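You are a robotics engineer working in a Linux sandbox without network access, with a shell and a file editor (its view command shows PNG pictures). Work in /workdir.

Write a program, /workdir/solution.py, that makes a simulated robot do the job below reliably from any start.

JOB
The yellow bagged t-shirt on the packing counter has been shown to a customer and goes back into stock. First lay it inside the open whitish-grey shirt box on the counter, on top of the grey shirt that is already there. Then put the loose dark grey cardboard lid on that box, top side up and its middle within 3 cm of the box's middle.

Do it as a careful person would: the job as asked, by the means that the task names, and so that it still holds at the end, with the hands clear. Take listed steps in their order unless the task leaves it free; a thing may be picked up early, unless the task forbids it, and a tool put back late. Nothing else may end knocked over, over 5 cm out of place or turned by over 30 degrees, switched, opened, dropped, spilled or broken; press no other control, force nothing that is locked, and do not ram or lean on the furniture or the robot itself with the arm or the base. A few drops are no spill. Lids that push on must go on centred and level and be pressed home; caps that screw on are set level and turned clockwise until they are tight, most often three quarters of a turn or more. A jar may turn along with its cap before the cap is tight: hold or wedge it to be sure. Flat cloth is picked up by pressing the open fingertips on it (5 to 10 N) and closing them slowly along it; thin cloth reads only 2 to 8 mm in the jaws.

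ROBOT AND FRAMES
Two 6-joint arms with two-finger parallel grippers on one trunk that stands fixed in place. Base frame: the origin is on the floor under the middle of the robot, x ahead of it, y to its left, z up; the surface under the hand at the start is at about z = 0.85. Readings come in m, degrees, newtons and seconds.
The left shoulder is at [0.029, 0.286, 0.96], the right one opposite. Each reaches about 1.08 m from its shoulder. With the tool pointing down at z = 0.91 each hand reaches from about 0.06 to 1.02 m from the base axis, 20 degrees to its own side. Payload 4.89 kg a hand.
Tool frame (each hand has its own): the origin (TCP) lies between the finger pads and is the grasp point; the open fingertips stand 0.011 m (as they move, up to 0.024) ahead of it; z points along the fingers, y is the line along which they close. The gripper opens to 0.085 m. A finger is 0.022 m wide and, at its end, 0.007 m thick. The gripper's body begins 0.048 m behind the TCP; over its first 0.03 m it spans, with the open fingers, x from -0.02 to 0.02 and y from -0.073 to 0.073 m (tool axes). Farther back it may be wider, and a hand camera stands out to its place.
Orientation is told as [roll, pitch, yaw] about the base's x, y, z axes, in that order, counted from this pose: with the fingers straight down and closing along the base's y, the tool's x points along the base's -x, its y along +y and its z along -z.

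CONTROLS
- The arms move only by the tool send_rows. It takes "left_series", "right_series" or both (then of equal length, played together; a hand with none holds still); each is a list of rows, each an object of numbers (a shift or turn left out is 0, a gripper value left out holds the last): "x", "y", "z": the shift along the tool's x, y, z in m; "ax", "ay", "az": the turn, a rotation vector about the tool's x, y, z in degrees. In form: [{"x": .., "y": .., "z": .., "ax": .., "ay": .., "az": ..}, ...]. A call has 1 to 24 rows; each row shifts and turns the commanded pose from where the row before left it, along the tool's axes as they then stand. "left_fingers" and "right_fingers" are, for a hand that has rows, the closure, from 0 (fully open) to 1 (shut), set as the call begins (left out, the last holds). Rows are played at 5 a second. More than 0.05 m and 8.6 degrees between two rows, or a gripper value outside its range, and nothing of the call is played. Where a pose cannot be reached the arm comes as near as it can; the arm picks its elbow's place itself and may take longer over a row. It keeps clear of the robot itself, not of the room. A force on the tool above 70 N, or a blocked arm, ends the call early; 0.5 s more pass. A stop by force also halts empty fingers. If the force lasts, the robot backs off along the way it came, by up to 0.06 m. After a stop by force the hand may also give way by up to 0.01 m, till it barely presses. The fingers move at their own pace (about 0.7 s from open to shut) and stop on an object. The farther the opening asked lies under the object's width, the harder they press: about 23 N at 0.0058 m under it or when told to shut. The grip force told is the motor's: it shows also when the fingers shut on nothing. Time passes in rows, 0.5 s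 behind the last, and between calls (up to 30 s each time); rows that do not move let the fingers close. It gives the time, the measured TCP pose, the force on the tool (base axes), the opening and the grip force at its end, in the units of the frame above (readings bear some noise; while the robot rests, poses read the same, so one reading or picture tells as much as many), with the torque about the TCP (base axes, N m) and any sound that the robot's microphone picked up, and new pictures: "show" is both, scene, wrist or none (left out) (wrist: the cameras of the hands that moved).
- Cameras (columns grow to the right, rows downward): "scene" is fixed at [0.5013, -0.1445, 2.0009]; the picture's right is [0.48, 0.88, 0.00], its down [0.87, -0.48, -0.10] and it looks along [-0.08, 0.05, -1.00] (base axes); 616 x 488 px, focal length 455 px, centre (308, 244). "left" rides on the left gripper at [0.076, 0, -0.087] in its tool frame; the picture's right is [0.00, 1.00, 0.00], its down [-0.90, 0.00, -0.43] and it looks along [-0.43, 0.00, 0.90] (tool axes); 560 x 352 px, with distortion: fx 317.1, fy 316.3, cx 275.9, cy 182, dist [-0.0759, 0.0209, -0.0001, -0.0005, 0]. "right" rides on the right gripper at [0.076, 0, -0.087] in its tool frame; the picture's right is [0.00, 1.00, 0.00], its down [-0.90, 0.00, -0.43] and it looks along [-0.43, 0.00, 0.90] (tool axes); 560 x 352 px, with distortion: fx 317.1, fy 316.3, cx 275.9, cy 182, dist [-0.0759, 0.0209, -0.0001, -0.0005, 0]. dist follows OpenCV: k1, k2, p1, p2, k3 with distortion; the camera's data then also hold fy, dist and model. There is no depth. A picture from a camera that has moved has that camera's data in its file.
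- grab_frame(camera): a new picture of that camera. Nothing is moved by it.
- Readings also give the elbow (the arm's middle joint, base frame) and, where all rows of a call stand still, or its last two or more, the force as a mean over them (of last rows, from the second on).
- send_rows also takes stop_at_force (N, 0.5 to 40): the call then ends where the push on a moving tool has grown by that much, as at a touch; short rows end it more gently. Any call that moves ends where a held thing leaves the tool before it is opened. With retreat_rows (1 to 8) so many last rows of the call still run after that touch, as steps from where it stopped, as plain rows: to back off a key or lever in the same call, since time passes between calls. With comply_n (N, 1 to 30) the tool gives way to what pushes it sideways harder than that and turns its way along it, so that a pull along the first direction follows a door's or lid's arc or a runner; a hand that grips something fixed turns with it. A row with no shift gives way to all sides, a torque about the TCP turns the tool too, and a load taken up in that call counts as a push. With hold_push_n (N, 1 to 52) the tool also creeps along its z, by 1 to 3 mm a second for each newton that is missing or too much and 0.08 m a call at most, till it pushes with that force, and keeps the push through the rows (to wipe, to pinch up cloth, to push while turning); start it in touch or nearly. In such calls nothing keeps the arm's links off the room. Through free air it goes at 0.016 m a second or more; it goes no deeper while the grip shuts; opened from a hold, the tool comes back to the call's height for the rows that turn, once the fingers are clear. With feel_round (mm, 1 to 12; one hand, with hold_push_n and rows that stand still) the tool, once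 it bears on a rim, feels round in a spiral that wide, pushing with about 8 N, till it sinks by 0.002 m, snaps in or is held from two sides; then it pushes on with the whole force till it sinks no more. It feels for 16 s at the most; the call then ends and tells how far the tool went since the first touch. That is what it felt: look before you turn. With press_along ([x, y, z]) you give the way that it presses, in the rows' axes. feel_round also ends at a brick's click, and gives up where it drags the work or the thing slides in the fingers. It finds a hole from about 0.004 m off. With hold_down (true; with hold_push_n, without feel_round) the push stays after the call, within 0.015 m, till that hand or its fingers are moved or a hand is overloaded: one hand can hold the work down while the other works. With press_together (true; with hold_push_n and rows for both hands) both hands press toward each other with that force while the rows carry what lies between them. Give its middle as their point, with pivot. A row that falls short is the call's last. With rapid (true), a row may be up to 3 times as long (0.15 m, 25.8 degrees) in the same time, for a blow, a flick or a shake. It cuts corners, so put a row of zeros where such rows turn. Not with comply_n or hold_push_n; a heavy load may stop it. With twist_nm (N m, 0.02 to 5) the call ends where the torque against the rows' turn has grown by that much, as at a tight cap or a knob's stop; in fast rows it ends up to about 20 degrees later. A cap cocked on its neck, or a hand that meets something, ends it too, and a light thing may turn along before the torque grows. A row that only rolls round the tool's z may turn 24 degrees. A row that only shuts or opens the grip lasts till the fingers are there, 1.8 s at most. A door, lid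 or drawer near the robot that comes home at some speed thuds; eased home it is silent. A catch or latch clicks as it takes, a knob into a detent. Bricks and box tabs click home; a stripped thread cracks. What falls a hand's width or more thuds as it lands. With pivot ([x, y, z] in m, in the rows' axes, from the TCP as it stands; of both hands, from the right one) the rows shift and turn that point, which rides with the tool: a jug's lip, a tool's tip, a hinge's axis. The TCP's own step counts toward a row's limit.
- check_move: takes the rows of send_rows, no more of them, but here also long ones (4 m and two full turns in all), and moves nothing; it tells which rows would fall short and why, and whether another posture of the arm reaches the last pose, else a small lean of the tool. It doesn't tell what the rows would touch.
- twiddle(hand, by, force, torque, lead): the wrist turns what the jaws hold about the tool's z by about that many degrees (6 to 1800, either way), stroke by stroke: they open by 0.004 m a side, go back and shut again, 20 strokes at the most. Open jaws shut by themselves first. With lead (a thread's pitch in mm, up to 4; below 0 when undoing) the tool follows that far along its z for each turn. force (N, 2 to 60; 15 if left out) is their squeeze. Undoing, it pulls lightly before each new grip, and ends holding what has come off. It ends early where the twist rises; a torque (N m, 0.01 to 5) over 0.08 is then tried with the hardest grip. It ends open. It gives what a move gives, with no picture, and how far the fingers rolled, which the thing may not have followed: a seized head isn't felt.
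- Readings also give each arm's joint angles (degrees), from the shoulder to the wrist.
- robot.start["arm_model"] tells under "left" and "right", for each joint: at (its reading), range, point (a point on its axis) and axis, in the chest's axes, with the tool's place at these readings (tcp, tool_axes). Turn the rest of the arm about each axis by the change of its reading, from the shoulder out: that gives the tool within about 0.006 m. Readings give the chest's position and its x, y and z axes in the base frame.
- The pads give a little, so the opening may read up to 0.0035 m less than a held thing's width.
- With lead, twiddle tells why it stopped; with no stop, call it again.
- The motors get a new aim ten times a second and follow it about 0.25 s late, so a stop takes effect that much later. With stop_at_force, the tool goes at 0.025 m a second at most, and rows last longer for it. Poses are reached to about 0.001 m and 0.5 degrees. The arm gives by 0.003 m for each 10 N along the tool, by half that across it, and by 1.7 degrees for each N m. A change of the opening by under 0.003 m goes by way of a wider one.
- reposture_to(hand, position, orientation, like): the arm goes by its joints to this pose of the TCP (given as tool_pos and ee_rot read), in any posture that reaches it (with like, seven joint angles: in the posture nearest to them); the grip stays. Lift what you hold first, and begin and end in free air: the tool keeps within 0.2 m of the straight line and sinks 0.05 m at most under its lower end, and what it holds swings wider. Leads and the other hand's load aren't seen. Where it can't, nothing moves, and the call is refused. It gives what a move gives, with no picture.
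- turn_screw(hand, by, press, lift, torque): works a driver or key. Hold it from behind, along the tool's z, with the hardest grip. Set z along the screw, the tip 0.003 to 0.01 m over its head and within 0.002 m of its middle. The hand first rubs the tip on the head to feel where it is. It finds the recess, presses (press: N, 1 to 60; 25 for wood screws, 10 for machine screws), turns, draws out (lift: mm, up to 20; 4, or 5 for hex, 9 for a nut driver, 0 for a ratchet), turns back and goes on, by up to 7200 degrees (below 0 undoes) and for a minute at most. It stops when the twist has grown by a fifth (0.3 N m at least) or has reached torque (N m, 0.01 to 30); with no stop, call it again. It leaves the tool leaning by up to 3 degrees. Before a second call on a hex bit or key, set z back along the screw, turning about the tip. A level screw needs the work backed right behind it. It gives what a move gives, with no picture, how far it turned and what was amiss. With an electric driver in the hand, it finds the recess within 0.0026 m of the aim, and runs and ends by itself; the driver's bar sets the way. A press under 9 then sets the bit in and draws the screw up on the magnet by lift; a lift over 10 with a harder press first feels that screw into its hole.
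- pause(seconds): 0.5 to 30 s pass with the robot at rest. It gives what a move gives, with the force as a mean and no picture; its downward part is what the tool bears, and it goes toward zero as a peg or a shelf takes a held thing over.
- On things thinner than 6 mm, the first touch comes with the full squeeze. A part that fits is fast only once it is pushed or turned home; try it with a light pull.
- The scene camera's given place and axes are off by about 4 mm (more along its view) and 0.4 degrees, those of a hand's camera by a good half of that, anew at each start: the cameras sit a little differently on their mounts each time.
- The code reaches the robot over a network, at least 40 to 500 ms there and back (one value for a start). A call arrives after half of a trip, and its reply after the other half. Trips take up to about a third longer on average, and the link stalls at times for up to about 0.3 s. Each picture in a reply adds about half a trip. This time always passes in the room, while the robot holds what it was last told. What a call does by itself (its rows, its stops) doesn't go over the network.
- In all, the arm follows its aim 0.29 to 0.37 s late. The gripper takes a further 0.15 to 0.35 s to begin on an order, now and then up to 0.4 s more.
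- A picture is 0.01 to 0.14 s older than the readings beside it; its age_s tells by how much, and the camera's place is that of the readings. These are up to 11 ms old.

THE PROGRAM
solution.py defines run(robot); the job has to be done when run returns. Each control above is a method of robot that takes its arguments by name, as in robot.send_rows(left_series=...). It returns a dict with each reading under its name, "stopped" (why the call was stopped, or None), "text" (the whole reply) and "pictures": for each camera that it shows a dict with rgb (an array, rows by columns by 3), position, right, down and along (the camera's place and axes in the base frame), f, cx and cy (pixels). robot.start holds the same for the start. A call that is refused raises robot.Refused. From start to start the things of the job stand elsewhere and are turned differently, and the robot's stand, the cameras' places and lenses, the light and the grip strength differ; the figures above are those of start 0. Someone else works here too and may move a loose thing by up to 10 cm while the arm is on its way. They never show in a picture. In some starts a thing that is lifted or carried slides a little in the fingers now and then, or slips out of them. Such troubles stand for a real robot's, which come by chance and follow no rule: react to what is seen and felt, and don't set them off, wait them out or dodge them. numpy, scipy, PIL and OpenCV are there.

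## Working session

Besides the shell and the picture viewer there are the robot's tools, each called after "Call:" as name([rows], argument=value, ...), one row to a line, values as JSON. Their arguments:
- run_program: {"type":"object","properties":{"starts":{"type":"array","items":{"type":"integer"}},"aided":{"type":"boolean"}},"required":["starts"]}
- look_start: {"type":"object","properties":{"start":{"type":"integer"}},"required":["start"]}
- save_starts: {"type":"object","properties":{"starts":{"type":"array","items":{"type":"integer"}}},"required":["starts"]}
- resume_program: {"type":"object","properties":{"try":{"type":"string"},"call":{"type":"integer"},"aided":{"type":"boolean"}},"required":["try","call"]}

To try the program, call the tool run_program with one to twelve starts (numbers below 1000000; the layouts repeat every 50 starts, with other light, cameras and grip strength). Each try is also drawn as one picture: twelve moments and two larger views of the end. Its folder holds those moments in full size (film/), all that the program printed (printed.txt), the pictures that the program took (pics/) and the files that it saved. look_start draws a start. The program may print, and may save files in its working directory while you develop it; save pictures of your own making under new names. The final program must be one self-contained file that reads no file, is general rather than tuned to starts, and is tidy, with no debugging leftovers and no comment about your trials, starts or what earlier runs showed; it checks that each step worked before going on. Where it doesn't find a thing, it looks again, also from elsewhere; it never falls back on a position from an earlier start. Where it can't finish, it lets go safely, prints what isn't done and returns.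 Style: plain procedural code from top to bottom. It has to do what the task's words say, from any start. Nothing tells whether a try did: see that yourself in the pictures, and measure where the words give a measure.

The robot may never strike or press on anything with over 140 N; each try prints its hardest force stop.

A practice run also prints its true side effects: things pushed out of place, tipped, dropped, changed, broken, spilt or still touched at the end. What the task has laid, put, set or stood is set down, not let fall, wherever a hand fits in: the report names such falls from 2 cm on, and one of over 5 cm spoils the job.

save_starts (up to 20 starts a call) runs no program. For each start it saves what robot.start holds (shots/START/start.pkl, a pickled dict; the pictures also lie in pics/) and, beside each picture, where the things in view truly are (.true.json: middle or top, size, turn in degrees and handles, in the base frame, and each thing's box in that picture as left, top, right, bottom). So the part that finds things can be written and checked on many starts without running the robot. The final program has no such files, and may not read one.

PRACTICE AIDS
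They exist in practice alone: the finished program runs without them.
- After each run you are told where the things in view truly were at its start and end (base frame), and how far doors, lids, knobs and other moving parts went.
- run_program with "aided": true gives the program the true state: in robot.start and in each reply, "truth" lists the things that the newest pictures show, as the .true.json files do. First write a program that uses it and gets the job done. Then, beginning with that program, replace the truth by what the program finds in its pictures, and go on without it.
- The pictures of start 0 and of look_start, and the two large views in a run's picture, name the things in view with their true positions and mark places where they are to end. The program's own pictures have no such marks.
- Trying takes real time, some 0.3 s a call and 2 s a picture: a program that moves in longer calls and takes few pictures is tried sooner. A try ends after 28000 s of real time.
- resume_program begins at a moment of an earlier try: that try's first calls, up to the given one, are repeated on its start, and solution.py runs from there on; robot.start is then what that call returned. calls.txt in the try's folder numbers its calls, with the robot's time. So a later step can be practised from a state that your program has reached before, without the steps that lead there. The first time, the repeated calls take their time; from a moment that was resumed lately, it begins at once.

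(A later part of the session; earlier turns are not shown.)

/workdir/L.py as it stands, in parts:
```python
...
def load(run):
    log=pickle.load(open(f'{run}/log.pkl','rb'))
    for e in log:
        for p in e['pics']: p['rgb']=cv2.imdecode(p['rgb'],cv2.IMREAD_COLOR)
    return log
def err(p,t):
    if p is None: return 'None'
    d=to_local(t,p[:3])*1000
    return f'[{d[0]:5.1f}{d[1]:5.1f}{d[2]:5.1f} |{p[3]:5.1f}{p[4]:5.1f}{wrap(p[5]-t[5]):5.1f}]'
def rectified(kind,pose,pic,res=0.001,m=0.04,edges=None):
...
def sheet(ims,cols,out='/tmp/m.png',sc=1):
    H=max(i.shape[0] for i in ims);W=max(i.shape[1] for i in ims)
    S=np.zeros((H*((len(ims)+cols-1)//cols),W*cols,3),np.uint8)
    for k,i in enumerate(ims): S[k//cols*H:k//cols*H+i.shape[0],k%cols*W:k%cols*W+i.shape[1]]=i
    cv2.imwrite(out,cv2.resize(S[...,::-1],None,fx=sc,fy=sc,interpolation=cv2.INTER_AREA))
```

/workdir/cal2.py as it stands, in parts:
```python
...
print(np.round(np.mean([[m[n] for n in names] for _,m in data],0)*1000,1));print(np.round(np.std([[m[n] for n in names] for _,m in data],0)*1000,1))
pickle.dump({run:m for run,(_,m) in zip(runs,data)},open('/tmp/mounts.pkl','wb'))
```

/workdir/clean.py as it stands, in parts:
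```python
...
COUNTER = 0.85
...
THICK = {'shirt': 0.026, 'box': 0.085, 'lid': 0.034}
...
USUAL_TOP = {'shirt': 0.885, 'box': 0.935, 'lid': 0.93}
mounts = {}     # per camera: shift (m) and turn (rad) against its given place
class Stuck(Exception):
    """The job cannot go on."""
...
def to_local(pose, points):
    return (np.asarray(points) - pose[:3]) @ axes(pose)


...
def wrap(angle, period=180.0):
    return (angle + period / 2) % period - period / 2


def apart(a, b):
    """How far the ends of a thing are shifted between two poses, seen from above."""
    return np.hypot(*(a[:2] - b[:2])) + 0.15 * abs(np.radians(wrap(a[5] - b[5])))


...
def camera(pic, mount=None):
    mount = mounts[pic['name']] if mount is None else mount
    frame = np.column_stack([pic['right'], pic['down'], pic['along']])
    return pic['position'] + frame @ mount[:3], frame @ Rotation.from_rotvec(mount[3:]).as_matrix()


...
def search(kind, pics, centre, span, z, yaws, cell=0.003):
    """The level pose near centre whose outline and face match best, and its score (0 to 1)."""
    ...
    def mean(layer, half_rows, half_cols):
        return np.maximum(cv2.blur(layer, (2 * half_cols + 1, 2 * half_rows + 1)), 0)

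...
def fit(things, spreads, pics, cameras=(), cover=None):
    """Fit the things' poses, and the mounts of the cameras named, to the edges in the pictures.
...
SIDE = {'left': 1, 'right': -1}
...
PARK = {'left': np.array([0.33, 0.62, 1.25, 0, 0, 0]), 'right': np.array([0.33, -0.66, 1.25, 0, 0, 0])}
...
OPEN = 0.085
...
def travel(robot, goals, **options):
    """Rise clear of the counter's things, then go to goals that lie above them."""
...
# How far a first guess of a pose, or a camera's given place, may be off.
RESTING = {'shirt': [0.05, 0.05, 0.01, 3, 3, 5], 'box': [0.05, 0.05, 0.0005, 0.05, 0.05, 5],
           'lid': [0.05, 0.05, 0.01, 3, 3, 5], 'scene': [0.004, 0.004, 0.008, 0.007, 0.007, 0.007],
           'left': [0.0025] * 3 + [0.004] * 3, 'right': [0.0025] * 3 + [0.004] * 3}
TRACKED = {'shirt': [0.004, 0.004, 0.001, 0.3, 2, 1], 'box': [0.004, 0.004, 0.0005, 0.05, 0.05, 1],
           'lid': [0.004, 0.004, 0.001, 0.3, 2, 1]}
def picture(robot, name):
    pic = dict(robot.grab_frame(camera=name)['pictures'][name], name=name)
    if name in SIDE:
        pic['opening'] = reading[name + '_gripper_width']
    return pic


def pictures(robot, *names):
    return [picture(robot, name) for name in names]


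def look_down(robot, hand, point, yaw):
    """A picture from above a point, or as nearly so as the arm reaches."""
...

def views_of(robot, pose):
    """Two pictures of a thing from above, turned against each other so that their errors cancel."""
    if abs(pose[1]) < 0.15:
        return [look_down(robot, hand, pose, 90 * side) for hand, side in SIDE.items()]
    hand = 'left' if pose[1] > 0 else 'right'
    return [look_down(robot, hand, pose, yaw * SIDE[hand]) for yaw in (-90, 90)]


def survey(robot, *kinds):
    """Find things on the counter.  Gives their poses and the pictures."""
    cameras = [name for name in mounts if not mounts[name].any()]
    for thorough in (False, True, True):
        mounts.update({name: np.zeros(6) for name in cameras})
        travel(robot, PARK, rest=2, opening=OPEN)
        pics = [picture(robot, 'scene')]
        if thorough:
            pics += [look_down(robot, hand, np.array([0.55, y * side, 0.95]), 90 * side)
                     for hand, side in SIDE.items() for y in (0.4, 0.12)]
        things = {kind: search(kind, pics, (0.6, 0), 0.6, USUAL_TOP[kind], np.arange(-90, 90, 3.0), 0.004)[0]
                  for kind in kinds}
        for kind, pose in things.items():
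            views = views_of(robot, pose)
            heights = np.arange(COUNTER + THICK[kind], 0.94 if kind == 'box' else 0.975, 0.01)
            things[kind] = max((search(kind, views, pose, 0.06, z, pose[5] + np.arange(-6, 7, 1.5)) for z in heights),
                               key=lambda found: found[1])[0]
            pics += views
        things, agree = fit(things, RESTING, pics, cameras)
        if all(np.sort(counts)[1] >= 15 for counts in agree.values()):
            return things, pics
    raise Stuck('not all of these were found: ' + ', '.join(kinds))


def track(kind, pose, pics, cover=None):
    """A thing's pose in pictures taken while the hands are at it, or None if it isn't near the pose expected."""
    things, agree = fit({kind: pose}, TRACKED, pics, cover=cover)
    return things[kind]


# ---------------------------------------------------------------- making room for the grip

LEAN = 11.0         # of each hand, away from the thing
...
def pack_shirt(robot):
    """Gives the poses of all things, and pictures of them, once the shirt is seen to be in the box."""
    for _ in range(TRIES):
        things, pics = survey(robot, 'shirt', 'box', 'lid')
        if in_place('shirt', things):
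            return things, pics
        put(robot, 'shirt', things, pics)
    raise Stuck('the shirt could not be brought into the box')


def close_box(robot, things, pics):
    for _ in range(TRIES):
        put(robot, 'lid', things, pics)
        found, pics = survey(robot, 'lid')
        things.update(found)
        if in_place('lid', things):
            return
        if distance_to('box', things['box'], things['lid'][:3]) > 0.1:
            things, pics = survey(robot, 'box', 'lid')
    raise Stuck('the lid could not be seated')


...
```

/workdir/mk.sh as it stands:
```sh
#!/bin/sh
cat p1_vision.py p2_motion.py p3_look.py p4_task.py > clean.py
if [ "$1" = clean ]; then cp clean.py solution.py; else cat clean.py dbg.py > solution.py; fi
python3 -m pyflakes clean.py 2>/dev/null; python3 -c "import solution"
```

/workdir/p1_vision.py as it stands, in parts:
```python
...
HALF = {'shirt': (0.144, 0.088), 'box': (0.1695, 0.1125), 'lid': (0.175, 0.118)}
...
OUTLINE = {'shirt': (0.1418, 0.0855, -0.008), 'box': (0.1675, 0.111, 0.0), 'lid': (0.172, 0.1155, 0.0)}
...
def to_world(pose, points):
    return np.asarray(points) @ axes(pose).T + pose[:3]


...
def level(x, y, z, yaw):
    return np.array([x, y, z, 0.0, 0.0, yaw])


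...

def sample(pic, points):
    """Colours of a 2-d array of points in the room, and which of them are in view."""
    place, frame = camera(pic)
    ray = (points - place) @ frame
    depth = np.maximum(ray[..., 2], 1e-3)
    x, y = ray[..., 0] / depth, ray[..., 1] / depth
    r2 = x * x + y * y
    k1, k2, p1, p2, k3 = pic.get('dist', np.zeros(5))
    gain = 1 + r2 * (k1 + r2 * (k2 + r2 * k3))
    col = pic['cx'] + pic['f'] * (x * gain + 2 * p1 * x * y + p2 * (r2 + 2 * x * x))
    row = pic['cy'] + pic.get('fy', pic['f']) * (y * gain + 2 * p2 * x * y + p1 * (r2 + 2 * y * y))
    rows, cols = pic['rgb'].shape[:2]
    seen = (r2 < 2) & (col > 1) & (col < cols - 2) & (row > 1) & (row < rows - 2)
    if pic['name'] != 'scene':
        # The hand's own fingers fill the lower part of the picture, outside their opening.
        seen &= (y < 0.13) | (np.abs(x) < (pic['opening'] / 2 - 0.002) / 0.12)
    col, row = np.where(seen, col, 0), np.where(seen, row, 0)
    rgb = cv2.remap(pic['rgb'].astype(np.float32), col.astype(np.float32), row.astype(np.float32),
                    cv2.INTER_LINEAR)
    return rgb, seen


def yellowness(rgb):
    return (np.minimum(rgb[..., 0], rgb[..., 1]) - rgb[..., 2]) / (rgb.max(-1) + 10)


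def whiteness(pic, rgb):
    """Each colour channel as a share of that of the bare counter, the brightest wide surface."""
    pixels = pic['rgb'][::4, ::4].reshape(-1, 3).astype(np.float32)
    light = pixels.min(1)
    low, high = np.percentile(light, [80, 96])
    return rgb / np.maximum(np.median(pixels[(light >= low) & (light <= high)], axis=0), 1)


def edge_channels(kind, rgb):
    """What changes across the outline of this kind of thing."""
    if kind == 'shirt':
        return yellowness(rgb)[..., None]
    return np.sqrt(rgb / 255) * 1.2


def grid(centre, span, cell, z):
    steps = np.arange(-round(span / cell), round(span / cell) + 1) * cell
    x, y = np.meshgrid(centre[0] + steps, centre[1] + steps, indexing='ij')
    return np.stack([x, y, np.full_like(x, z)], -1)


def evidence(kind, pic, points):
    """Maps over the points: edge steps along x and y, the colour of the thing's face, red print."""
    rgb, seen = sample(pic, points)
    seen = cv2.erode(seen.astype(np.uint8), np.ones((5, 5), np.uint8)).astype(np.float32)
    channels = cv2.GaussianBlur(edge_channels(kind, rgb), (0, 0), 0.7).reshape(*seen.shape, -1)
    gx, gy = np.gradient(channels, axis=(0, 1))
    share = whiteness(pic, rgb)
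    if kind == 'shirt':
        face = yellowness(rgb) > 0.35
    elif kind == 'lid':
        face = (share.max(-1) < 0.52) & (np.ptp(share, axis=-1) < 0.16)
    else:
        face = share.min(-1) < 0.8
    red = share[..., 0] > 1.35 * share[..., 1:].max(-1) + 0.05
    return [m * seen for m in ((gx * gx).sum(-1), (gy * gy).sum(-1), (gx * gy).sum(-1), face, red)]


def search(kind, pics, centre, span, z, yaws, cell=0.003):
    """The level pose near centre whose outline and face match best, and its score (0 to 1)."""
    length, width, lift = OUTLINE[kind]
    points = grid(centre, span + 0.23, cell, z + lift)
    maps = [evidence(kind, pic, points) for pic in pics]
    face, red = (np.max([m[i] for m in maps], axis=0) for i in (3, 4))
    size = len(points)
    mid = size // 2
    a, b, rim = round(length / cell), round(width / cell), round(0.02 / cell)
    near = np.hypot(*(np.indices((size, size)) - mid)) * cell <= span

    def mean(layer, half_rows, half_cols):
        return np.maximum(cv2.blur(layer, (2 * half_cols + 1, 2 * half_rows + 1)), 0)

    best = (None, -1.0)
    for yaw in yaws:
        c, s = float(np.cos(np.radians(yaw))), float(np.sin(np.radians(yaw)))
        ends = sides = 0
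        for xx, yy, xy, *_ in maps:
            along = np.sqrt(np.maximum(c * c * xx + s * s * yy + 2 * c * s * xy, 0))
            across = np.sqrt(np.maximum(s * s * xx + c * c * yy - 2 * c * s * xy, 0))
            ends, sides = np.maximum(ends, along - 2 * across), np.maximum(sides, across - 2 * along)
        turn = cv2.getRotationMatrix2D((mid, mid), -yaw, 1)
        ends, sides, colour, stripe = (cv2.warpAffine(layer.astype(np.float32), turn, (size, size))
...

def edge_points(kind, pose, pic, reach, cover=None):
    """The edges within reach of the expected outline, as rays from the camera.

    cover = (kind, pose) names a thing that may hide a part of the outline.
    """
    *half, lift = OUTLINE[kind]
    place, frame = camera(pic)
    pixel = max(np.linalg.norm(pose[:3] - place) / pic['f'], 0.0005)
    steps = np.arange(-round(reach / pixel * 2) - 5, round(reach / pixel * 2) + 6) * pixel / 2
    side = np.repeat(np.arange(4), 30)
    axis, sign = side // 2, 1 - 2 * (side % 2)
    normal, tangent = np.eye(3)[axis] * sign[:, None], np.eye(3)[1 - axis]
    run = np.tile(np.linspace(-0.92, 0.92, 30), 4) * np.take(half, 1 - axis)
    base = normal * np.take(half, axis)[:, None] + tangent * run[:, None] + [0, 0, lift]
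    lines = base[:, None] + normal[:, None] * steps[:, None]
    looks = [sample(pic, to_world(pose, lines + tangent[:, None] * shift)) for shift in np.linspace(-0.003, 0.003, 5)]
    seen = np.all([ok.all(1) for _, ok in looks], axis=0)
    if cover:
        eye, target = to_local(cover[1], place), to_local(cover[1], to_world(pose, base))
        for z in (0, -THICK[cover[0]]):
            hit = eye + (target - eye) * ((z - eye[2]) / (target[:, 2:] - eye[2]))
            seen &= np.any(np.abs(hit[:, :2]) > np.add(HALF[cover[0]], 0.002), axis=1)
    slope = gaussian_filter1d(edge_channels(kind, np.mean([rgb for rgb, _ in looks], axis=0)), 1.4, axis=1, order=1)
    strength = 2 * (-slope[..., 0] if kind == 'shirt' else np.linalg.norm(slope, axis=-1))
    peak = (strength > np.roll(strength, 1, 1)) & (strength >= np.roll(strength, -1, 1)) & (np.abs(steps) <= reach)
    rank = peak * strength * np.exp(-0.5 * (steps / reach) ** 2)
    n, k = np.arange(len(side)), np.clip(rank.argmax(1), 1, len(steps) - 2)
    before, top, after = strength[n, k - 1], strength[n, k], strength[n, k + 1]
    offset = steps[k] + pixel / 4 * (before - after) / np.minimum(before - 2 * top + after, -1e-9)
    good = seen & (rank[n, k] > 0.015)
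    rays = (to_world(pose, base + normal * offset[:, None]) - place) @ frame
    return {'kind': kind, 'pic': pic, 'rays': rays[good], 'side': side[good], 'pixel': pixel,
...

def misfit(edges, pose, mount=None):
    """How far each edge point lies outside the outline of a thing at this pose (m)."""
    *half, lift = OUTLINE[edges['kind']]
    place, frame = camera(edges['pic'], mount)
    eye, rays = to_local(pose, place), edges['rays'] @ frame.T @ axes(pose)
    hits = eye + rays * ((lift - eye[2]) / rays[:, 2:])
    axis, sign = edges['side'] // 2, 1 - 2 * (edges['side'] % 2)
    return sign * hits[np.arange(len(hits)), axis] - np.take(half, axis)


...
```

View /tmp/m.png

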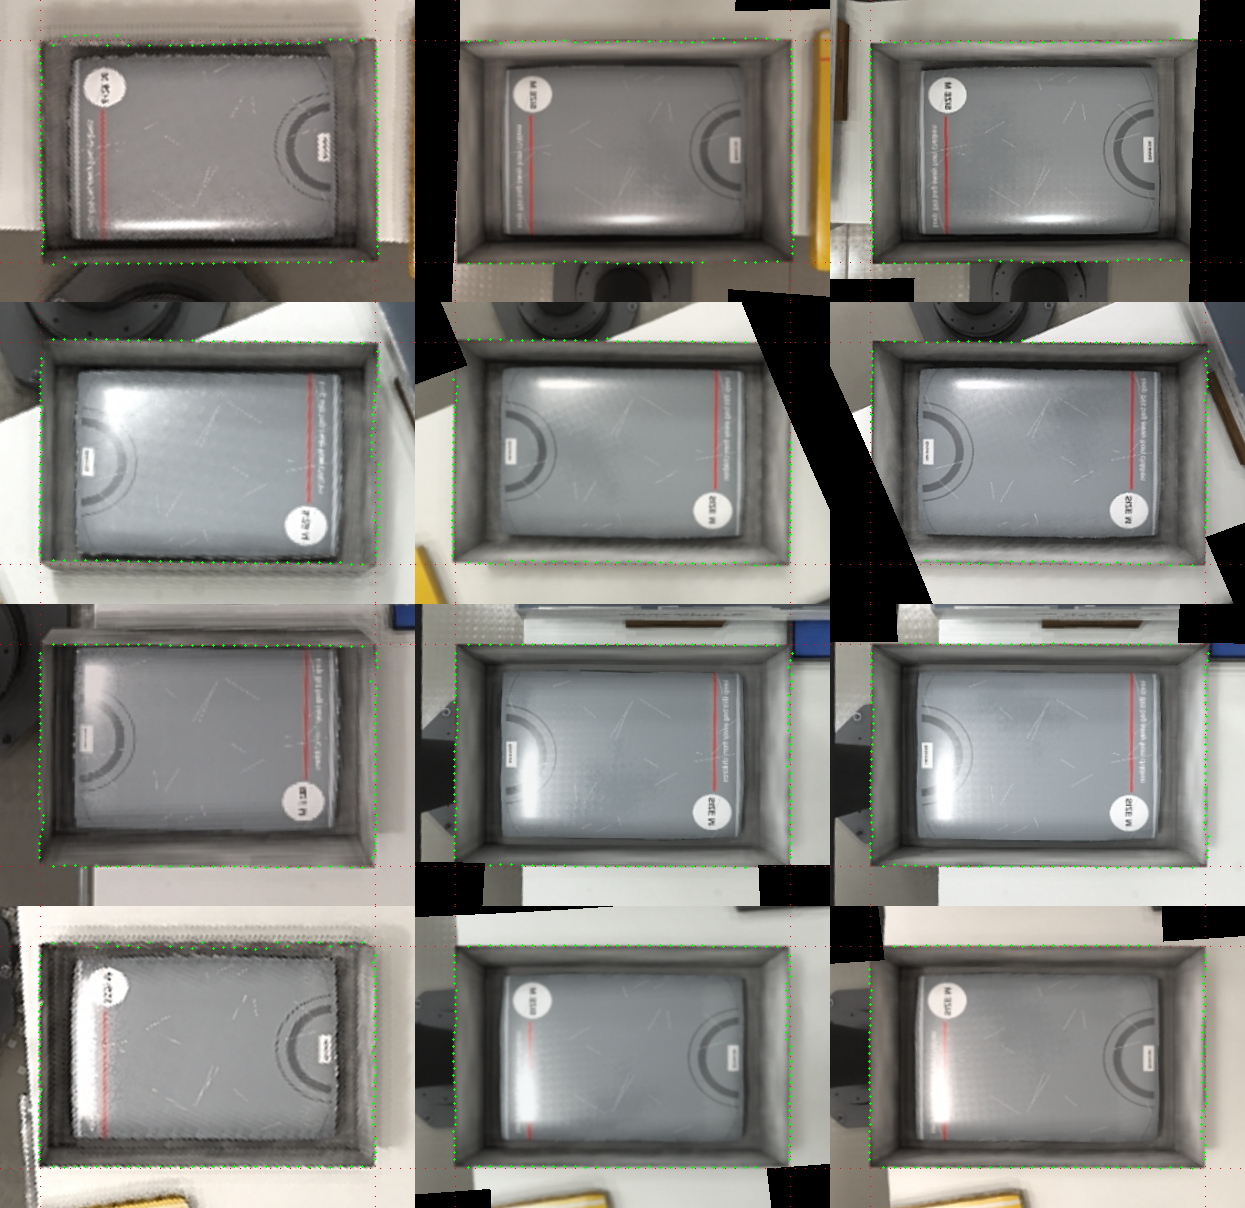

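```bash
cd /workdir && cat > ev.py <<'EOF'
# offline replay of surveys: python3 ev.py pattern [kinds]
from L import *
import clean as V
from multiprocessing import Pool
def one(run):
    out=[];log=load(run);first=True
    for n,e in enumerate(log):
        if e['what']!='survey': continue
        kinds=e['kinds'];pics=e['pics']
        if first: mounts.update({k:np.zeros(6) for k in('scene','left','right')})
        T={k:[p for p in pics if k in p['T']][-1]['T'][k] for k in kinds}
        cams=[c for c in mounts if not mounts[c].any()];first=False
        def near(p,k):
            a,f=camera(p);g=a+f[:,2]*(a[2]-.9)/-f[2,2]
            return min(kinds,key=lambda q:np.hypot(*(T[q][:2]-a[:2])))==k or (k in('shirt','box') and 'shirt' in T and np.hypot(*(T['shirt']-T['box'])[:2])<.05 and np.hypot(*(T[k][:2]-a[:2]))<.1)
        t0=time.time()
        G=V.rough(kinds,pics[:1])
        line=[]
        things={}
        for k in kinds:
            g=apart(G[k],T[k])
            if g>0.03: line.append(f'GLOBAL {k} {g*1000:.0f}')
            if g>0.05: G[k]=T[k]+[.02,-.02,0,0,0,3]
            things[k]=V.closer(k,G[k],[p for p in pics[1:] if near(p,k)])
            g=apart(things[k],T[k])
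            if g>0.009: line.append(f'LOCAL {k} {err(things[k],T[k])}')
        things,agree=V.exact(things,pics,cams)
        out.append((run,n,line,{k:(to_local(T[k],things[k][:3])*1000,things[k][3:5],wrap(things[k][5]-T[k][5]),agree[k],T[k][2]) for k in kinds},time.time()-t0))
    return out
if __name__=='__main__':
    runs=sorted(sum((glob.glob(f'runs/{p}_*') for p in sys.argv[1].split(',')),[]))
    cv2.setNumThreads(1)
    S={}
    with Pool(2) as P:
        for out in P.imap(one,runs):
            for run,n,line,R,t in out:
                for k,(d,tilt,yaw,ag,z) in R.items():
                    S.setdefault(k+('_up' if z>.89 and k=='shirt' or z>.93 and k=='lid' else ''),[]).append([*d,*tilt,yaw,np.sort(ag)[0],np.sort(ag)[1]])
                    if np.hypot(*d[:2])>3 or abs(d[2])>6 or abs(yaw)>1.2 or np.sort(ag)[1]<20: line.append(f'{k} {np.round(d,1)} {np.round(tilt,1)} {yaw:.1f} {ag}')
                if line: print(run[5:],n,*line)
    np.set_printoptions(precision=1,suppress=True)
    for k,v in S.items(): v=np.array(v);print(k,len(v),'mean',v.mean(0)[:6],'sd',v.std(0)[:6],'min agree',v.min(0)[6:])
    print('t',t)
EOF
python3 - <<'EOF'
s=open('/workdir/p3_look.py').read()
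a=s.index("def survey(");b=s.index("def track(")
s=s[:a]+'''def rough(kinds, pics):
    return {kind: search(kind, pics, (0.6, 0), 0.6, USUAL_TOP[kind], np.arange(-90, 90, 3.0), 0.004)[0]
            for kind in kinds}


def closer(kind, pose, views):
    heights = np.arange(COUNTER + THICK[kind], 0.94 if kind == 'box' else 0.975, 0.01)
    return max((search(kind, views, pose, 0.06, z, pose[5] + np.arange(-6, 7, 1.5)) for z in heights),
               key=lambda found: found[1])[0]


def exact(things, pics, cameras):
    return fit(things, RESTING, pics, cameras)


def survey(robot, *kinds):
    """Find things on the counter.  Gives their poses and the pictures."""
    cameras = [name for name in mounts if not mounts[name].any()]
    for thorough in (False, True, True):
        mounts.update({name: np.zeros(6) for name in cameras})
        travel(robot, PARK, rest=2, opening=OPEN)
        pics = [picture(robot, 'scene')]
        if thorough:
            pics += [look_down(robot, hand, np.array([0.55, y * side, 0.95]), 90 * side)
                     for hand, side in SIDE.items() for y in (0.4, 0.12)]
        things = rough(kinds, pics)
        for kind, pose in things.items():
            views = views_of(robot, pose)
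            things[kind] = closer(kind, pose, views)
            pics += views
        things, agree = exact(things, pics, cameras)
        if all(np.sort(counts)[1] >= 15 for counts in agree.values()):
            return things, pics
    raise Stuck('not all of these were found: ' + ', '.join(kinds))


'''+s[b:]
open('/workdir/p3_look.py','w').write(s)
EOF
./mk.sh; export OMP_NUM_THREADS=1 OPENBLAS_NUM_THREADS=1; time python3 ev.py 018,015
```

```text
015_start0 0 LOCAL box [  5.2-10.4  0.5 |  0.0  0.0  0.5] box [  1.3 -15.    0.7] [-0.  0.] -0.6 [29 29 29 25]
015_start0 2 LOCAL box [  4.1-10.6  0.5 |  0.0  0.0 -1.0] box [  1.4 -15.4   0.6] [-0. -0.] -0.7 [29 29 30 26]
015_start0 6 LOCAL box [  4.1-10.6  0.5 |  0.0  0.0 -1.0]
015_start10 4 LOCAL shirt [ 13.8  1.3  0.0 |  0.0  0.0  1.5] shirt [-3.1  2.6  0.2] [-10.3 -14.5] 2.3 [25 30 30 30]
015_start10 5 LOCAL shirt [ 14.3 -0.0  0.0 |  0.0  0.0  1.5] shirt [-2.9  2.1  0. ] [-10.  -14.5] 2.0 [25 30 30 30]
015_start10 6 LOCAL shirt [ 14.3 -0.0  0.0 |  0.0  0.0  1.5] shirt [-3.2  2.7  0. ] [ -9.9 -14.4] 2.0 [25 30 30 30]
015_start10 7 LOCAL shirt [ 14.7  1.9  0.0 |  0.0  0.0  2.5] shirt [-2.8  2.2 -0.3] [-10.  -14.4] 2.8 [25 30 30 30]
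015_start13 4 shirt [ 0.9 -1.9  6.6] [2.6 0.2] 0.5 [30 30 30 30]
015_start39 0 LOCAL box [  4.3  5.1  0.5 |  0.0  0.0  1.0]
015_start39 6 LOCAL box [  3.2 10.4  0.5 |  0.0  0.0  1.0] shirt [ 1.6 -0.8  6.3] [1.2 2.4] 0.4 [30 30 30 30] box [-0.1 12.8  3.3] [0.  0.1] 0.7 [26 29 30 25]
015_start5 0 lid [-3.1  0.6  0.5] [ 0.5 -1.5] 0.7 [27 28 27 28]
015_start5 2 lid [-3.1  0.6  0.6] [ 0.6 -1.5] 0.7 [27 30 27 27]
015_start5 6 lid [-3.1  0.8  0.3] [ 0.3 -1.3] 0.7 [28 29 27 26]
015_start7 0 GLOBAL box 42
015_start7 1 GLOBAL box 603
015_start7 5 GLOBAL box 32
018_start0 0 LOCAL box [  5.2-10.4  0.5 |  0.0  0.0  0.5] box [  1.2 -15.4   0.7] [-0.  0.] -0.7 [29 29 30 27]
018_start0 2 LOCAL box [  4.1-10.6  0.5 |  0.0  0.0 -1.0] box [  1.1 -15.4   1. ] [0. 0.] -0.6 [29 29 29 29]
018_start0 3 LOCAL box [  4.1-10.6  0.5 |  0.0  0.0 -1.0] box [  1.2 -15.3   1. ] [0. 0.] -0.7 [29 29 30 26]
018_start0 7 LOCAL box [  4.1-10.6  0.5 |  0.0  0.0 -1.0]
018_start2 0 shirt [-3.5  1.5 -1. ] [ 0.1 -0.8] -0.3 [30 30 30 30]
018_start2 2 GLOBAL box 500 shirt [-2.8  1.5 -2.8] [-0.5 -0.4] 0.1 [30 30 30 30]
018_start32 4 shirt [ 1.1 -2.4  6.9] [3.3 0.7] 0.2 [30 30 30 30]
018_start39 0 LOCAL box [  4.3  5.1  0.5 |  0.0  0.0  1.0]
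018_start39 8 shirt [ 2.2 -1.7  6.4] [1.1 2.4] 0.0 [30 30 30 30]
018_start7 0 GLOBAL box 42
018_start7 4 GLOBAL box 32
shirt 30 mean [-0.  -0.5 -1.2  1.5 -0.2  0.1] sd [1.4 0.8 1.2 1.6 0.8 0.3] min agree [29. 30.]
box 58 mean [-0.  -1.6  0.5 -0.   0.  -0. ] sd [0.8 4.6 0.5 0.  0.  0.4] min agree [21. 25.]
lid 65 mean [ 0.4 -0.1  0.9  0.3 -0.   0.3] sd [1.3 0.8 1.4 0.8 0.7 0.2] min agree [18. 26.]
shirt_up 22 mean [-0.2 -0.5  4.  -0.5 -2.4  0.4] sd [1.7 1.5 2.2 4.6 5.8 1. ] min agree [25. 30.]
lid_up 14 mean [-0.5 -0.1  1.6 -0.1  0.   0.2] sd [0.9 0.7 1.2 0.3 0.6 0.3] min agree [27. 28.]
t 2.219106912612915
real	8m0.677s
user	14m14.406s
sys	0m4.129s
```

```bash
cd /workdir && python3 - <<'EOF'
s=open('/workdir/p1_vision.py').read()
a=s.index("def evidence(");b=s.index("def edge_points(")
s=s[:a]+'''def evidence(kind, pic, points):
    """Maps over the points: edge steps along x and y, the colour of the thing's face, red print, what is in view."""
    rgb, seen = sample(pic, points)
    seen = cv2.erode(seen.astype(np.uint8), np.ones((5, 5), np.uint8)).astype(np.float32)
    channels = cv2.GaussianBlur(edge_channels(kind, rgb), (0, 0), 0.7).reshape(*seen.shape, -1)
    gx, gy = np.gradient(channels, axis=(0, 1))
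    share = whiteness(pic, rgb)
    if kind == 'shirt':
        face = yellowness(rgb) > 0.35
    elif kind == 'lid':
        face = (share.max(-1) < 0.52) & (np.ptp(share, axis=-1) < 0.16)
    else:
        face = (share.min(-1) < 0.8) & (yellowness(rgb) < 0.35)
    red = share[..., 0] > 1.35 * share[..., 1:].max(-1) + 0.05
    return [m * seen for m in ((gx * gx).sum(-1), (gy * gy).sum(-1), (gx * gy).sum(-1), face, red, 1)]


def search(kind, pics, centre, span, z, yaws, cell=0.003):
    """The level pose near centre whose outline and face match best, and its score (0 to 1)."""
    length, width, lift = OUTLINE[kind]
    points = grid(centre, span + 0.23, cell, z + lift)
    maps = [evidence(kind, pic, points) for pic in pics]
    views = np.maximum(sum(m[5] for m in maps), 1)
    face, red = sum(m[3] for m in maps) / views, np.max([m[4] for m in maps], axis=0)
    size = len(points)
    mid = size // 2
    a, b, rim = round(length / cell), round(width / cell), round(0.02 / cell)
    near = np.hypot(*(np.indices((size, size)) - mid)) * cell <= span

    def mean(layer, half_rows, half_cols):
        return np.maximum(cv2.blur(layer, (2 * half_cols + 1, 2 * half_rows + 1)), 0)

    def band(layer, inner, outer):
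        """The mean between two outlines, each so many cells outside the thing's own."""
        small, large = ((2 * (a + k) + 1) * (2 * (b + k) + 1) for k in (inner, outer))
        return (mean(layer, a + outer, b + outer) * large - mean(layer, a + inner, b + inner) * small) / (large - small)

    best = (None, -1.0)
    for yaw in yaws:
        c, s = float(np.cos(np.radians(yaw))), float(np.sin(np.radians(yaw)))
        ends = sides = 0
        for xx, yy, xy, *_ in maps:
            along = np.sqrt(np.maximum(c * c * xx + s * s * yy + 2 * c * s * xy, 0))
            across = np.sqrt(np.maximum(s * s * xx + c * c * yy - 2 * c * s * xy, 0))
            end, side = np.maximum(along - 2 * across, 0), np.maximum(across - 2 * along, 0)
            ends, sides = ends + end / (end + 0.04), sides + side / (side + 0.04)
        turn = cv2.getRotationMatrix2D((mid, mid), -yaw, 1)
        ends, sides, colour, stripe = (cv2.warpAffine(layer.astype(np.float32), turn, (size, size))
                                       for layer in (ends / views, sides / views, face, red))
        busy = mean(ends + sides, a // 2, b // 2)
        ends = np.sqrt(cv2.dilate(mean(ends, 0, b), np.ones((2, 1), np.uint8)))
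        sides = np.sqrt(cv2.dilate(mean(sides, a, 0), np.ones((1, 2), np.uint8)))
        outline = (np.roll(ends, a, 0) + np.roll(ends, 1 - a, 0) + np.roll(sides, b, 1) + np.roll(sides, 1 - b, 1)) / 4
        inside, spilt = mean(colour, a, b), band(colour, 0, rim)
        # Both bagged shirts bear a red stripe, which tells the box from the lid.
        printed = np.minimum(mean(stripe, a - rim, b - rim) / 0.003, 1)
        if kind == 'box':
            match = 0.7 * band(colour, -rim, 0) - 0.3 * spilt + 0.3 * printed
        else:
            match = inside - 0.8 * spilt if kind == 'shirt' else inside - 0.2 * spilt - 0.4 * printed
        score = near * (0.6 * outline + 0.4 * match - 0.3 * busy)
        i, j = np.unravel_index(score.argmax(), score.shape)
        if score[i, j] > best[1]:
            u, v = (i - mid) * cell, (j - mid) * cell
            best = (np.array([centre[0] + c * u - s * v, centre[1] + s * u + c * v, z, 0, 0, yaw]), float(score[i, j]))
    return best


'''+s[b:]
open('/workdir/p1_vision.py','w').write(s)
EOF
./mk.sh; cat > evg.py <<'EOF'
# margins of the global search on scene pictures (parked arms) 
from L import *
from multiprocessing import Pool
def one(run):
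    out=[];log=[e for e in load(run) if e['what']=='survey' and len(e['kinds'])==3]
    for n,e in ((0,log[0]),(1,log[-1])):
        p=e['pics'][0];T=e['pics'][-1]['T'];mounts['scene']=np.zeros(6);line=[]
        for k in ('shirt','lid','box'):
            g,s=search(k,[p],(0.6,0),0.6,USUAL_TOP[k],np.arange(-90,90,3.),0.004)
            others=[search(k,[p],T[o],0.06,USUAL_TOP[k],T[o][5]+np.arange(-6,7,3.),0.004)[1] for o in T if o!=k and np.hypot(*(T[o]-T[k])[:2])>.1]
            line.append(f"{k} {s:.2f} d{apart(g,T[k])*1000:3.0f} ({max(others):.2f})")
        out.append(f'{run[5:]:12s} {n} '+' | '.join(line))
    return out
if __name__=='__main__':
    runs=sorted(sum((glob.glob(f'runs/{p}_*') for p in sys.argv[1].split(',')),[]))
    cv2.setNumThreads(1)
    with Pool(2) as P:
        for out in P.imap(one,runs): print(*out,sep='\n')
EOF
export OMP_NUM_THREADS=1 OPENBLAS_NUM_THREADS=1; time python3 evg.py 018,015
```

```text
015_start0   0 shirt 0.81 d 13 (0.25) | lid 0.83 d  6 (0.52) | box 0.71 d  9 (0.67)
015_start0   1 shirt 0.77 d 18 (0.25) | lid 0.84 d  6 (0.40) | box 0.78 d  9 (0.67)
015_start10  0 shirt 0.81 d  6 (0.23) | lid 0.85 d  4 (0.44) | box 0.79 d 18 (0.68)
015_start10  1 shirt 0.75 d  8 (0.23) | lid 0.85 d  4 (0.40) | box 0.74 d 18 (0.68)
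015_start13  0 shirt 0.83 d  6 (0.28) | lid 0.85 d  4 (0.62) | box 0.72 d  4 (0.67)
015_start13  1 shirt 0.78 d 11 (0.28) | lid 0.85 d  4 (0.47) | box 0.86 d  1 (0.66)
015_start26  0 shirt 0.82 d 15 (0.27) | lid 0.82 d  8 (0.45) | box 0.86 d  8 (0.67)
015_start26  1 shirt 0.79 d 11 (0.27) | lid 0.82 d  8 (0.47) | box 0.88 d  8 (0.67)
015_start32  0 shirt 0.83 d 12 (0.26) | lid 0.83 d  2 (0.48) | box 0.83 d  9 (0.63)
015_start32  1 shirt 0.79 d 10 (0.26) | lid 0.83 d  2 (0.49) | box 0.84 d  4 (0.63)
015_start39  0 shirt 0.81 d  9 (0.28) | lid 0.85 d  6 (0.44) | box 0.72 d 10 (0.69)
015_start39  1 shirt 0.72 d  9 (0.28) | lid 0.85 d  6 (0.42) | box 0.78 d 10 (0.69)
015_start5   0 shirt 0.84 d 13 (0.24) | lid 0.87 d 10 (0.42) | box 0.79 d 13 (0.69)
015_start5   1 shirt 0.80 d 22 (0.24) | lid 0.87 d 10 (0.45) | box 0.83 d 14 (0.69)
015_start7   0 shirt 0.83 d 11 (0.23) | lid 0.80 d 10 (0.49) | box 0.74 d  9 (0.62)
015_start7   1 shirt 0.73 d 21 (0.22) | lid 0.80 d  7 (0.43) | box 0.71 d  6 (0.61)
018_start0   0 shirt 0.81 d 13 (0.25) | lid 0.83 d  6 (0.52) | box 0.71 d  9 (0.67)
018_start0   1 shirt 0.76 d 18 (0.25) | lid 0.84 d  6 (0.40) | box 0.78 d  9 (0.67)
018_start10  0 shirt 0.81 d  6 (0.23) | lid 0.85 d  4 (0.44) | box 0.79 d 18 (0.68)
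018_start10  1 shirt 0.69 d  9 (0.23) | lid 0.85 d  4 (0.43) | box 0.80 d 19 (0.68)
018_start2   0 shirt 0.79 d 29 (0.25) | lid 0.81 d 12 (0.59) | box 0.71 d 11 (0.63)
018_start2   1 shirt 0.74 d 16 (0.25) | lid 0.81 d 12 (0.45) | box 0.84 d 11 (0.63)
018_start3   0 shirt 0.81 d 17 (0.25) | lid 0.82 d  4 (0.43) | box 0.81 d 20 (0.66)
018_start3   1 shirt 0.80 d 13 (0.26) | lid 0.82 d  4 (0.45) | box 0.84 d 21 (0.66)
018_start32  0 shirt 0.83 d 12 (0.26) | lid 0.83 d  2 (0.48) | box 0.83 d  9 (0.63)
018_start32  1 shirt 0.80 d 11 (0.26) | lid 0.82 d  2 (0.48) | box 0.84 d  7 (0.62)
018_start36  0 shirt 0.82 d 16 (0.22) | lid 0.85 d  2 (0.44) | box 0.82 d  6 (0.68)
018_start36  1 shirt 0.81 d 22 (0.22) | lid 0.85 d  2 (0.46) | box 0.85 d  5 (0.68)
018_start39  0 shirt 0.81 d  9 (0.29) | lid 0.85 d  6 (0.44) | box 0.72 d 10 (0.69)
018_start39  1 shirt 0.72 d 10 (0.28) | lid 0.85 d  6 (0.42) | box 0.78 d  7 (0.69)
018_start7   0 shirt 0.83 d 11 (0.23) | lid 0.80 d 10 (0.49) | box 0.74 d  9 (0.62)
018_start7   1 shirt 0.73 d 21 (0.23) | lid 0.80 d  7 (0.42) | box 0.71 d  6 (0.61)
real	1m32.400s
user	2m56.008s
sys	0m1.851s
```

```bash
cd /workdir && python3 - <<'EOF'
s=open('/workdir/p1_vision.py').read()
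s=s.replace('''def sample(pic, points):
    """Colours of a 2-d array of points in the room, and which of them are in view."""
''','''def sample(pic, points, cover=None):
    """Colours of a 2-d array of points in the room, and which of them are in view.

    cover = (kind, pose) names a thing that may hide some of them.
    """
''')
s=s.replace('''    col, row = np.where(seen, col, 0), np.where(seen, row, 0)
''','''    if cover:
        eye, target = to_local(cover[1], place), to_local(cover[1], points)
        for z in (0, -THICK[cover[0]]):
            hit = eye + (target - eye) * ((z - eye[2]) / (target[..., 2:] - eye[2]))
            seen &= np.any(np.abs(hit[..., :2]) > HALF[cover[0]], axis=-1)
    col, row = np.where(seen, col, 0), np.where(seen, row, 0)
''')
s=s.replace("def evidence(kind, pic, points):","def evidence(kind, pic, points, cover):").replace("    rgb, seen = sample(pic, points)\n    seen = cv2.erode","    rgb, seen = sample(pic, points, cover)\n    seen = cv2.erode")
s=s.replace("def search(kind, pics, centre, span, z, yaws, cell=0.003):","def search(kind, pics, centre, span, z, yaws, cover=None, cell=0.003):").replace("evidence(kind, pic, points) for","evidence(kind, pic, points, cover) for")
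a=s.index("def edge_points(");b=s.index("def misfit(")
s=s[:a]+'''def edge_points(kind, pose, pic, reach, cover):
    """The edges within reach of the expected outline, as rays from the camera."""
    *half, lift = OUTLINE[kind]
    place, frame = camera(pic)
    pixel = max(np.linalg.norm(pose[:3] - place) / pic['f'], 0.0005)
    steps = np.arange(-round(reach / pixel * 2) - 5, round(reach / pixel * 2) + 6) * pixel / 2
    side = np.repeat(np.arange(4), 30)
    axis, sign = side // 2, 1 - 2 * (side % 2)
    normal, tangent = np.eye(3)[axis] * sign[:, None], np.eye(3)[1 - axis]
    run = np.tile(np.linspace(-0.92, 0.92, 30), 4) * np.take(half, 1 - axis)
    base = normal * np.take(half, axis)[:, None] + tangent * run[:, None] + [0, 0, lift]
    lines = base[:, None] + normal[:, None] * steps[:, None]
    looks = [sample(pic, to_world(pose, lines + tangent[:, None] * shift), cover)
             for shift in np.linspace(-0.003, 0.003, 5)]
    seen = np.all([ok.all(1) for _, ok in looks], axis=0)
    slope = gaussian_filter1d(edge_channels(kind, np.mean([rgb for rgb, _ in looks], axis=0)), 1.4, axis=1, order=1)
    strength = 2 * (-slope[..., 0] if kind == 'shirt' else np.linalg.norm(slope, axis=-1))
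    peak = (strength > np.roll(strength, 1, 1)) & (strength >= np.roll(strength, -1, 1)) & (np.abs(steps) <= reach)
    rank = peak * strength * np.exp(-0.5 * (steps / reach) ** 2)
    n, k = np.arange(len(side)), np.clip(rank.argmax(1), 1, len(steps) - 2)
    before, top, after = strength[n, k - 1], strength[n, k], strength[n, k + 1]
    offset = steps[k] + pixel / 4 * (before - after) / np.minimum(before - 2 * top + after, -1e-9)
    good = seen & (rank[n, k] > 0.015)
    rays = (to_world(pose, base + normal * offset[:, None]) - place) @ frame
    return {'kind': kind, 'pic': pic, 'rays': rays[good], 'side': side[good], 'pixel': pixel}


'''+s[b:]
open('/workdir/p1_vision.py','w').write(s)

s=open('/workdir/p3_look.py').read()
a=s.index("def views_of(");b=s.index("def track(")
s=s[:a]+'''def views_of(robot, pose):
    """Pictures of a thing from above, turned against each other so that their errors cancel."""
    near = 'left' if pose[1] > 0 else 'right'
    turns = [('left', 90), ('right', -90)] if abs(pose[1]) < 0.15 else [(near, -90 * SIDE[near]), (near, 90 * SIDE[near])]
    if abs(wrap(pose[5])) > 45:
        turns.insert(1, (turns[0][0], 0))
    return [look_down(robot, hand, pose, yaw) for hand, yaw in turns]


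def identify(robot, kinds, overview, cameras):
    """Find the things in the overview, then measure each from above.  Gives their poses, or None, and all pictures."""
    things, pics, spreads, scores = {}, list(overview), dict(LOOSE), []
    for kind in kinds:
        cover = ('lid', things['lid']) if 'lid' in things else None
        pose, _ = search(kind, overview, (0.6, 0), 0.6, USUAL_TOP[kind], np.arange(-90, 90, 3.0), cover, 0.004)
        views = views_of(robot, pose)
        pics += views
        heights = [USUAL_TOP[kind]] if kind == 'box' else np.arange(COUNTER + THICK[kind], 0.975, 0.01)
        things[kind], score = max((search(kind, [overview[0], *views], pose, 0.06, z, pose[5] + np.arange(-6, 7, 1.5), cover)
                                   for z in heights), key=lambda found: found[1])
        scores.append(score)
        things, _ = fit(things, spreads, pics, cameras)
        if kind != 'box' and np.abs(things[kind][3:5]).max() < 4:
            things[kind], spreads[kind] = level(*things[kind][:3], things[kind][5]), FLAT
    things, agree = fit(things, spreads, pics, cameras)
    good = min(scores) > 0.45 and all(np.sort(counts)[1] >= 15 for counts in agree.values())
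    return things if good else None, pics


def survey(robot, *kinds):
    """Find things on the counter, from more places if need be.  Gives their poses and the pictures."""
    cameras = [name for name in mounts if not mounts[name].any()]
    for height in (None, 0.95, 1.02):
        mounts.update({name: np.zeros(6) for name in cameras})
        travel(robot, PARK, rest=2, opening=OPEN)
        overview = [picture(robot, 'scene')]
        if height:
            overview += [look_down(robot, hand, np.array([0.55, y * side, height]), 90 * side)
                         for hand, side in SIDE.items() for y in (0.4, 0.12)]
        things, pics = identify(robot, kinds, overview, cameras)
        if things:
            return things, pics
    raise Stuck('not all of these were found: ' + ', '.join(kinds))


'''+s[b:]
s=s.replace("""RESTING = {'shirt': [0.05, 0.05, 0.01, 3, 3, 5], 'box': [0.05, 0.05, 0.0005, 0.05, 0.05, 5],
           'lid': [0.05, 0.05, 0.01, 3, 3, 5], 'scene': [0.004, 0.004, 0.008, 0.007, 0.007, 0.007],
           'left': [0.0025] * 3 + [0.004] * 3, 'right': [0.0025] * 3 + [0.004] * 3}
""","""LOOSE = {'shirt': [0.05, 0.05, 0.01, 3, 3, 5], 'box': [0.05, 0.05, 0.0005, 0.05, 0.05, 5],
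         'lid': [0.05, 0.05, 0.01, 3, 3, 5], 'scene': [0.004, 0.004, 0.008, 0.007, 0.007, 0.007],
         'left': [0.0025] * 3 + [0.004] * 3, 'right': [0.0025] * 3 + [0.004] * 3}
FLAT = [0.05, 0.05, 0.01, 0.05, 0.05, 5]
""")
open('/workdir/p3_look.py','w').write(s)
s=open('/workdir/p4_task.py').read()
s=s.replace("survey(robot, 'shirt', 'box', 'lid')","survey(robot, 'shirt', 'lid', 'box')").replace("survey(robot, 'box', 'lid')","survey(robot, 'lid', 'box')")
open('/workdir/p4_task.py','w').write(s)
EOF
./mk.sh
cat > ev.py <<'EOF'
# offline replay of surveys: python3 ev.py pattern
from L import *
import clean as V
from multiprocessing import Pool
_s,_f=V.search,V.fit;ST={}
def search_(kind,pics,centre,span,*a,**kw):
    r=_s(kind,pics,centre,span,*a,**kw)
    key=(kind,span>0.3)
    if key not in ST or r[1]>ST[key][1]: ST[key]=r
    return r
def fit_(*a,**kw):
    r=_f(*a,**kw);ST['fit']=r;return r
V.search,V.fit=search_,fit_
def one(run):
    out=[];log=load(run);first=True;prev=None
    for n,e in enumerate(log):
        if e['what']!='survey' or 'T' not in e['pics'][0]: continue
        kinds=[k for k in('shirt','lid','box') if k in e['kinds']];pics=e['pics']
        if first: mounts.update({k:np.zeros(6) for k in('scene','left','right')})
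        T={k:pics[-1]['T'][k] for k in kinds}
        key=str([np.round(T[k],2) for k in kinds])
        if key==prev: continue
        prev=key
        cams=[c for c in mounts if not mounts[c].any()];first=False
        def views(robot,pose):
            c=sorted(pics[1:],key=lambda p:np.hypot(*(p['position'][:2]-pose[:2])))
            d0=np.hypot(*(c[0]['position'][:2]-pose[:2]))
            return [p for p in c[:3] if np.hypot(*(p['position'][:2]-pose[:2]))<d0+0.1]
        V.views_of=views;ST.clear();t0=time.time()
        ok,_=V.identify(None,kinds,pics[:1],cams);things,agree=ST['fit']
        line=[] if ok else ['NOTOK']
        for k in kinds:
            g=apart(ST[k,True][0],T[k])
            if g>0.03: line.append(f'GLOBAL {k} {g*1000:.0f}')
            if apart(ST[k,False][0],T[k])>0.009: line.append(f'LOCAL {k} {err(ST[k,False][0],T[k])}')
        out.append((run,n,line,{k:(to_local(T[k],things[k][:3])*1000,things[k][3:5],wrap(things[k][5]-T[k][5]),agree[k],T[k][2],ST[k,False][1]) for k in kinds},time.time()-t0))
    return out
if __name__=='__main__':
    runs=sorted(sum((glob.glob(f'runs/{p}*') for p in sys.argv[1].split(',')),[]))
    cv2.setNumThreads(1)
    S={}
    with Pool(2) as P:
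        for out in P.imap(one,runs):
            for run,n,line,R,t in out:
                for k,(d,tilt,yaw,ag,z,sc) in R.items():
                    S.setdefault(k+('_up' if z>.89 and k=='shirt' or z>.93 and k=='lid' else ''),[]).append([*d,*tilt,yaw,np.sort(ag)[0],np.sort(ag)[1],sc*100])
                    if np.hypot(*d[:2])>2.7 or abs(d[2])>6 or abs(yaw)>1.2 or np.sort(ag)[1]<20: line.append(f'{k} {np.round(d,1)} {np.round(tilt,1)} {yaw:.1f} {ag}')
                if line: print(run[5:],n,*line,flush=True)
    np.set_printoptions(precision=1,suppress=True)
    for k,v in S.items(): v=np.array(v);print(k,len(v),'mean',v.mean(0)[:6],'sd',v.std(0)[:6],'min agree/score',v.min(0)[6:])
    print('t',t)
EOF
export OMP_NUM_THREADS=1 OPENBLAS_NUM_THREADS=1; time python3 ev.py 018,015_start10,015_start13,015_start26,015_start5
```

```text
015_start10 0 LOCAL box [  7.2  3.4  0.5 |  0.0  0.0  0.5]
015_start10 4 LOCAL shirt [ 13.8  1.3  0.0 |  0.0  0.0  1.5] shirt [ 0.   2.1 -2.6] [ -9.6 -11.9] 2.0 [30 30 30 30]
015_start10 5 LOCAL shirt [  8.2  0.2-10.0 |  0.0  0.0  3.0] shirt [ 0.3  1.6 -2.9] [ -9.4 -11.9] 1.8 [30 30 30 30]
015_start10 7 LOCAL shirt [ 14.9  1.5  0.0 |  0.0  0.0  1.0] shirt [ 0.4  1.9 -3. ] [ -9.3 -11.8] 2.6 [30 30 30 30]
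015_start13 4 shirt [ 0.5 -0.5  7. ] [0. 0.] 0.4 [30 30 30 30]
018_start0 0 LOCAL box [  4.1 -6.6  0.5 |  0.0  0.0 -1.0]
018_start0 2 LOCAL box [  4.1 -6.6  0.5 |  0.0  0.0 -1.0]
018_start0 7 LOCAL box [  4.2 -7.6  0.5 |  0.0  0.0  0.5]
018_start10 0 LOCAL box [  7.2  3.4  0.5 |  0.0  0.0  0.5]
018_start2 0 LOCAL shirt [  8.5  2.0  0.0 |  0.0  0.0 -0.5] shirt [9.6 1.6 2.7] [0. 0.] -0.2 [30 30 30 30]
018_start2 2 shirt [-2.8  1.4 -3.2] [-0.  -0.1] 0.3 [30 30 30 30]
018_start32 4 shirt [ 0.6 -0.4  6.7] [0. 0.] 0.2 [30 30 30 30]
Still running in the background as job /tmp/bash_jobs.1000/ad99aece5f29 (pid 2325).
```

```bash
cd /workdir && tail -n +13 /tmp/bash_jobs.1000/ad99aece5f29/stdout; cat > /tmp/a.py <<'EOF'
import sys;sys.path.insert(0,'/workdir')
from L import *
ims=[]
M=pickle.load(open('/tmp/mounts.pkl','rb'))
for run,k,idx in [('runs/018_start2','shirt',(0,1,2))]:
    e=load(run)[0];mounts.update(M[run]);print({k:np.round(v*1000,1) for k,v in mounts.items()})
    for i in idx:
        p=e['pics'][i];t=p['T'][k]
        ims.append(rectified(k,t,p,res=0.001,m=0.04,edges=edge_points(k,t,p,0.005,None)))
sheet(ims,3)
EOF
python3 /tmp/a.py
```

```text
shirt 22 mean [ 0.4  0.1 -0.7  0.  -0.   0.1] sd [2.2 0.8 1.5 0.  0.1 0.2] min agree/score [30.  30.  76.9]
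lid 48 mean [ 0.5 -0.1  0.9  0.   0.   0.2] sd [0.9 0.4 1.2 0.  0.  0.2] min agree/score [18.  24.  71.7]
box 42 mean [-0.2 -0.3  0.3 -0.   0.   0. ] sd [0.8 0.5 0.5 0.  0.  0.3] min agree/score [20.  26.  65.1]
shirt_up 14 mean [ 0.2  0.1  2.9 -2.  -2.5  0.5] sd [0.6 1.  3.2 3.9 4.9 0.9] min agree/score [30.  30.  72.4]
lid_up 11 mean [-0.6  0.   1.4 -0.   0.   0.1] sd [0.7 0.7 1.  0.  0.  0.3] min agree/score [23.  28.  72.3]
t 3.763702869415283
{'scene': array([-5.5, 12. ,  8.3,  3.5, -1.3, -1.7]), 'left': array([ 0.1,  6.8,  2. , 11.4, -1.5,  1.2]), 'right': array([-1.5,  1.4, -0.5, -2.8, -2.9,  3.3])}
```

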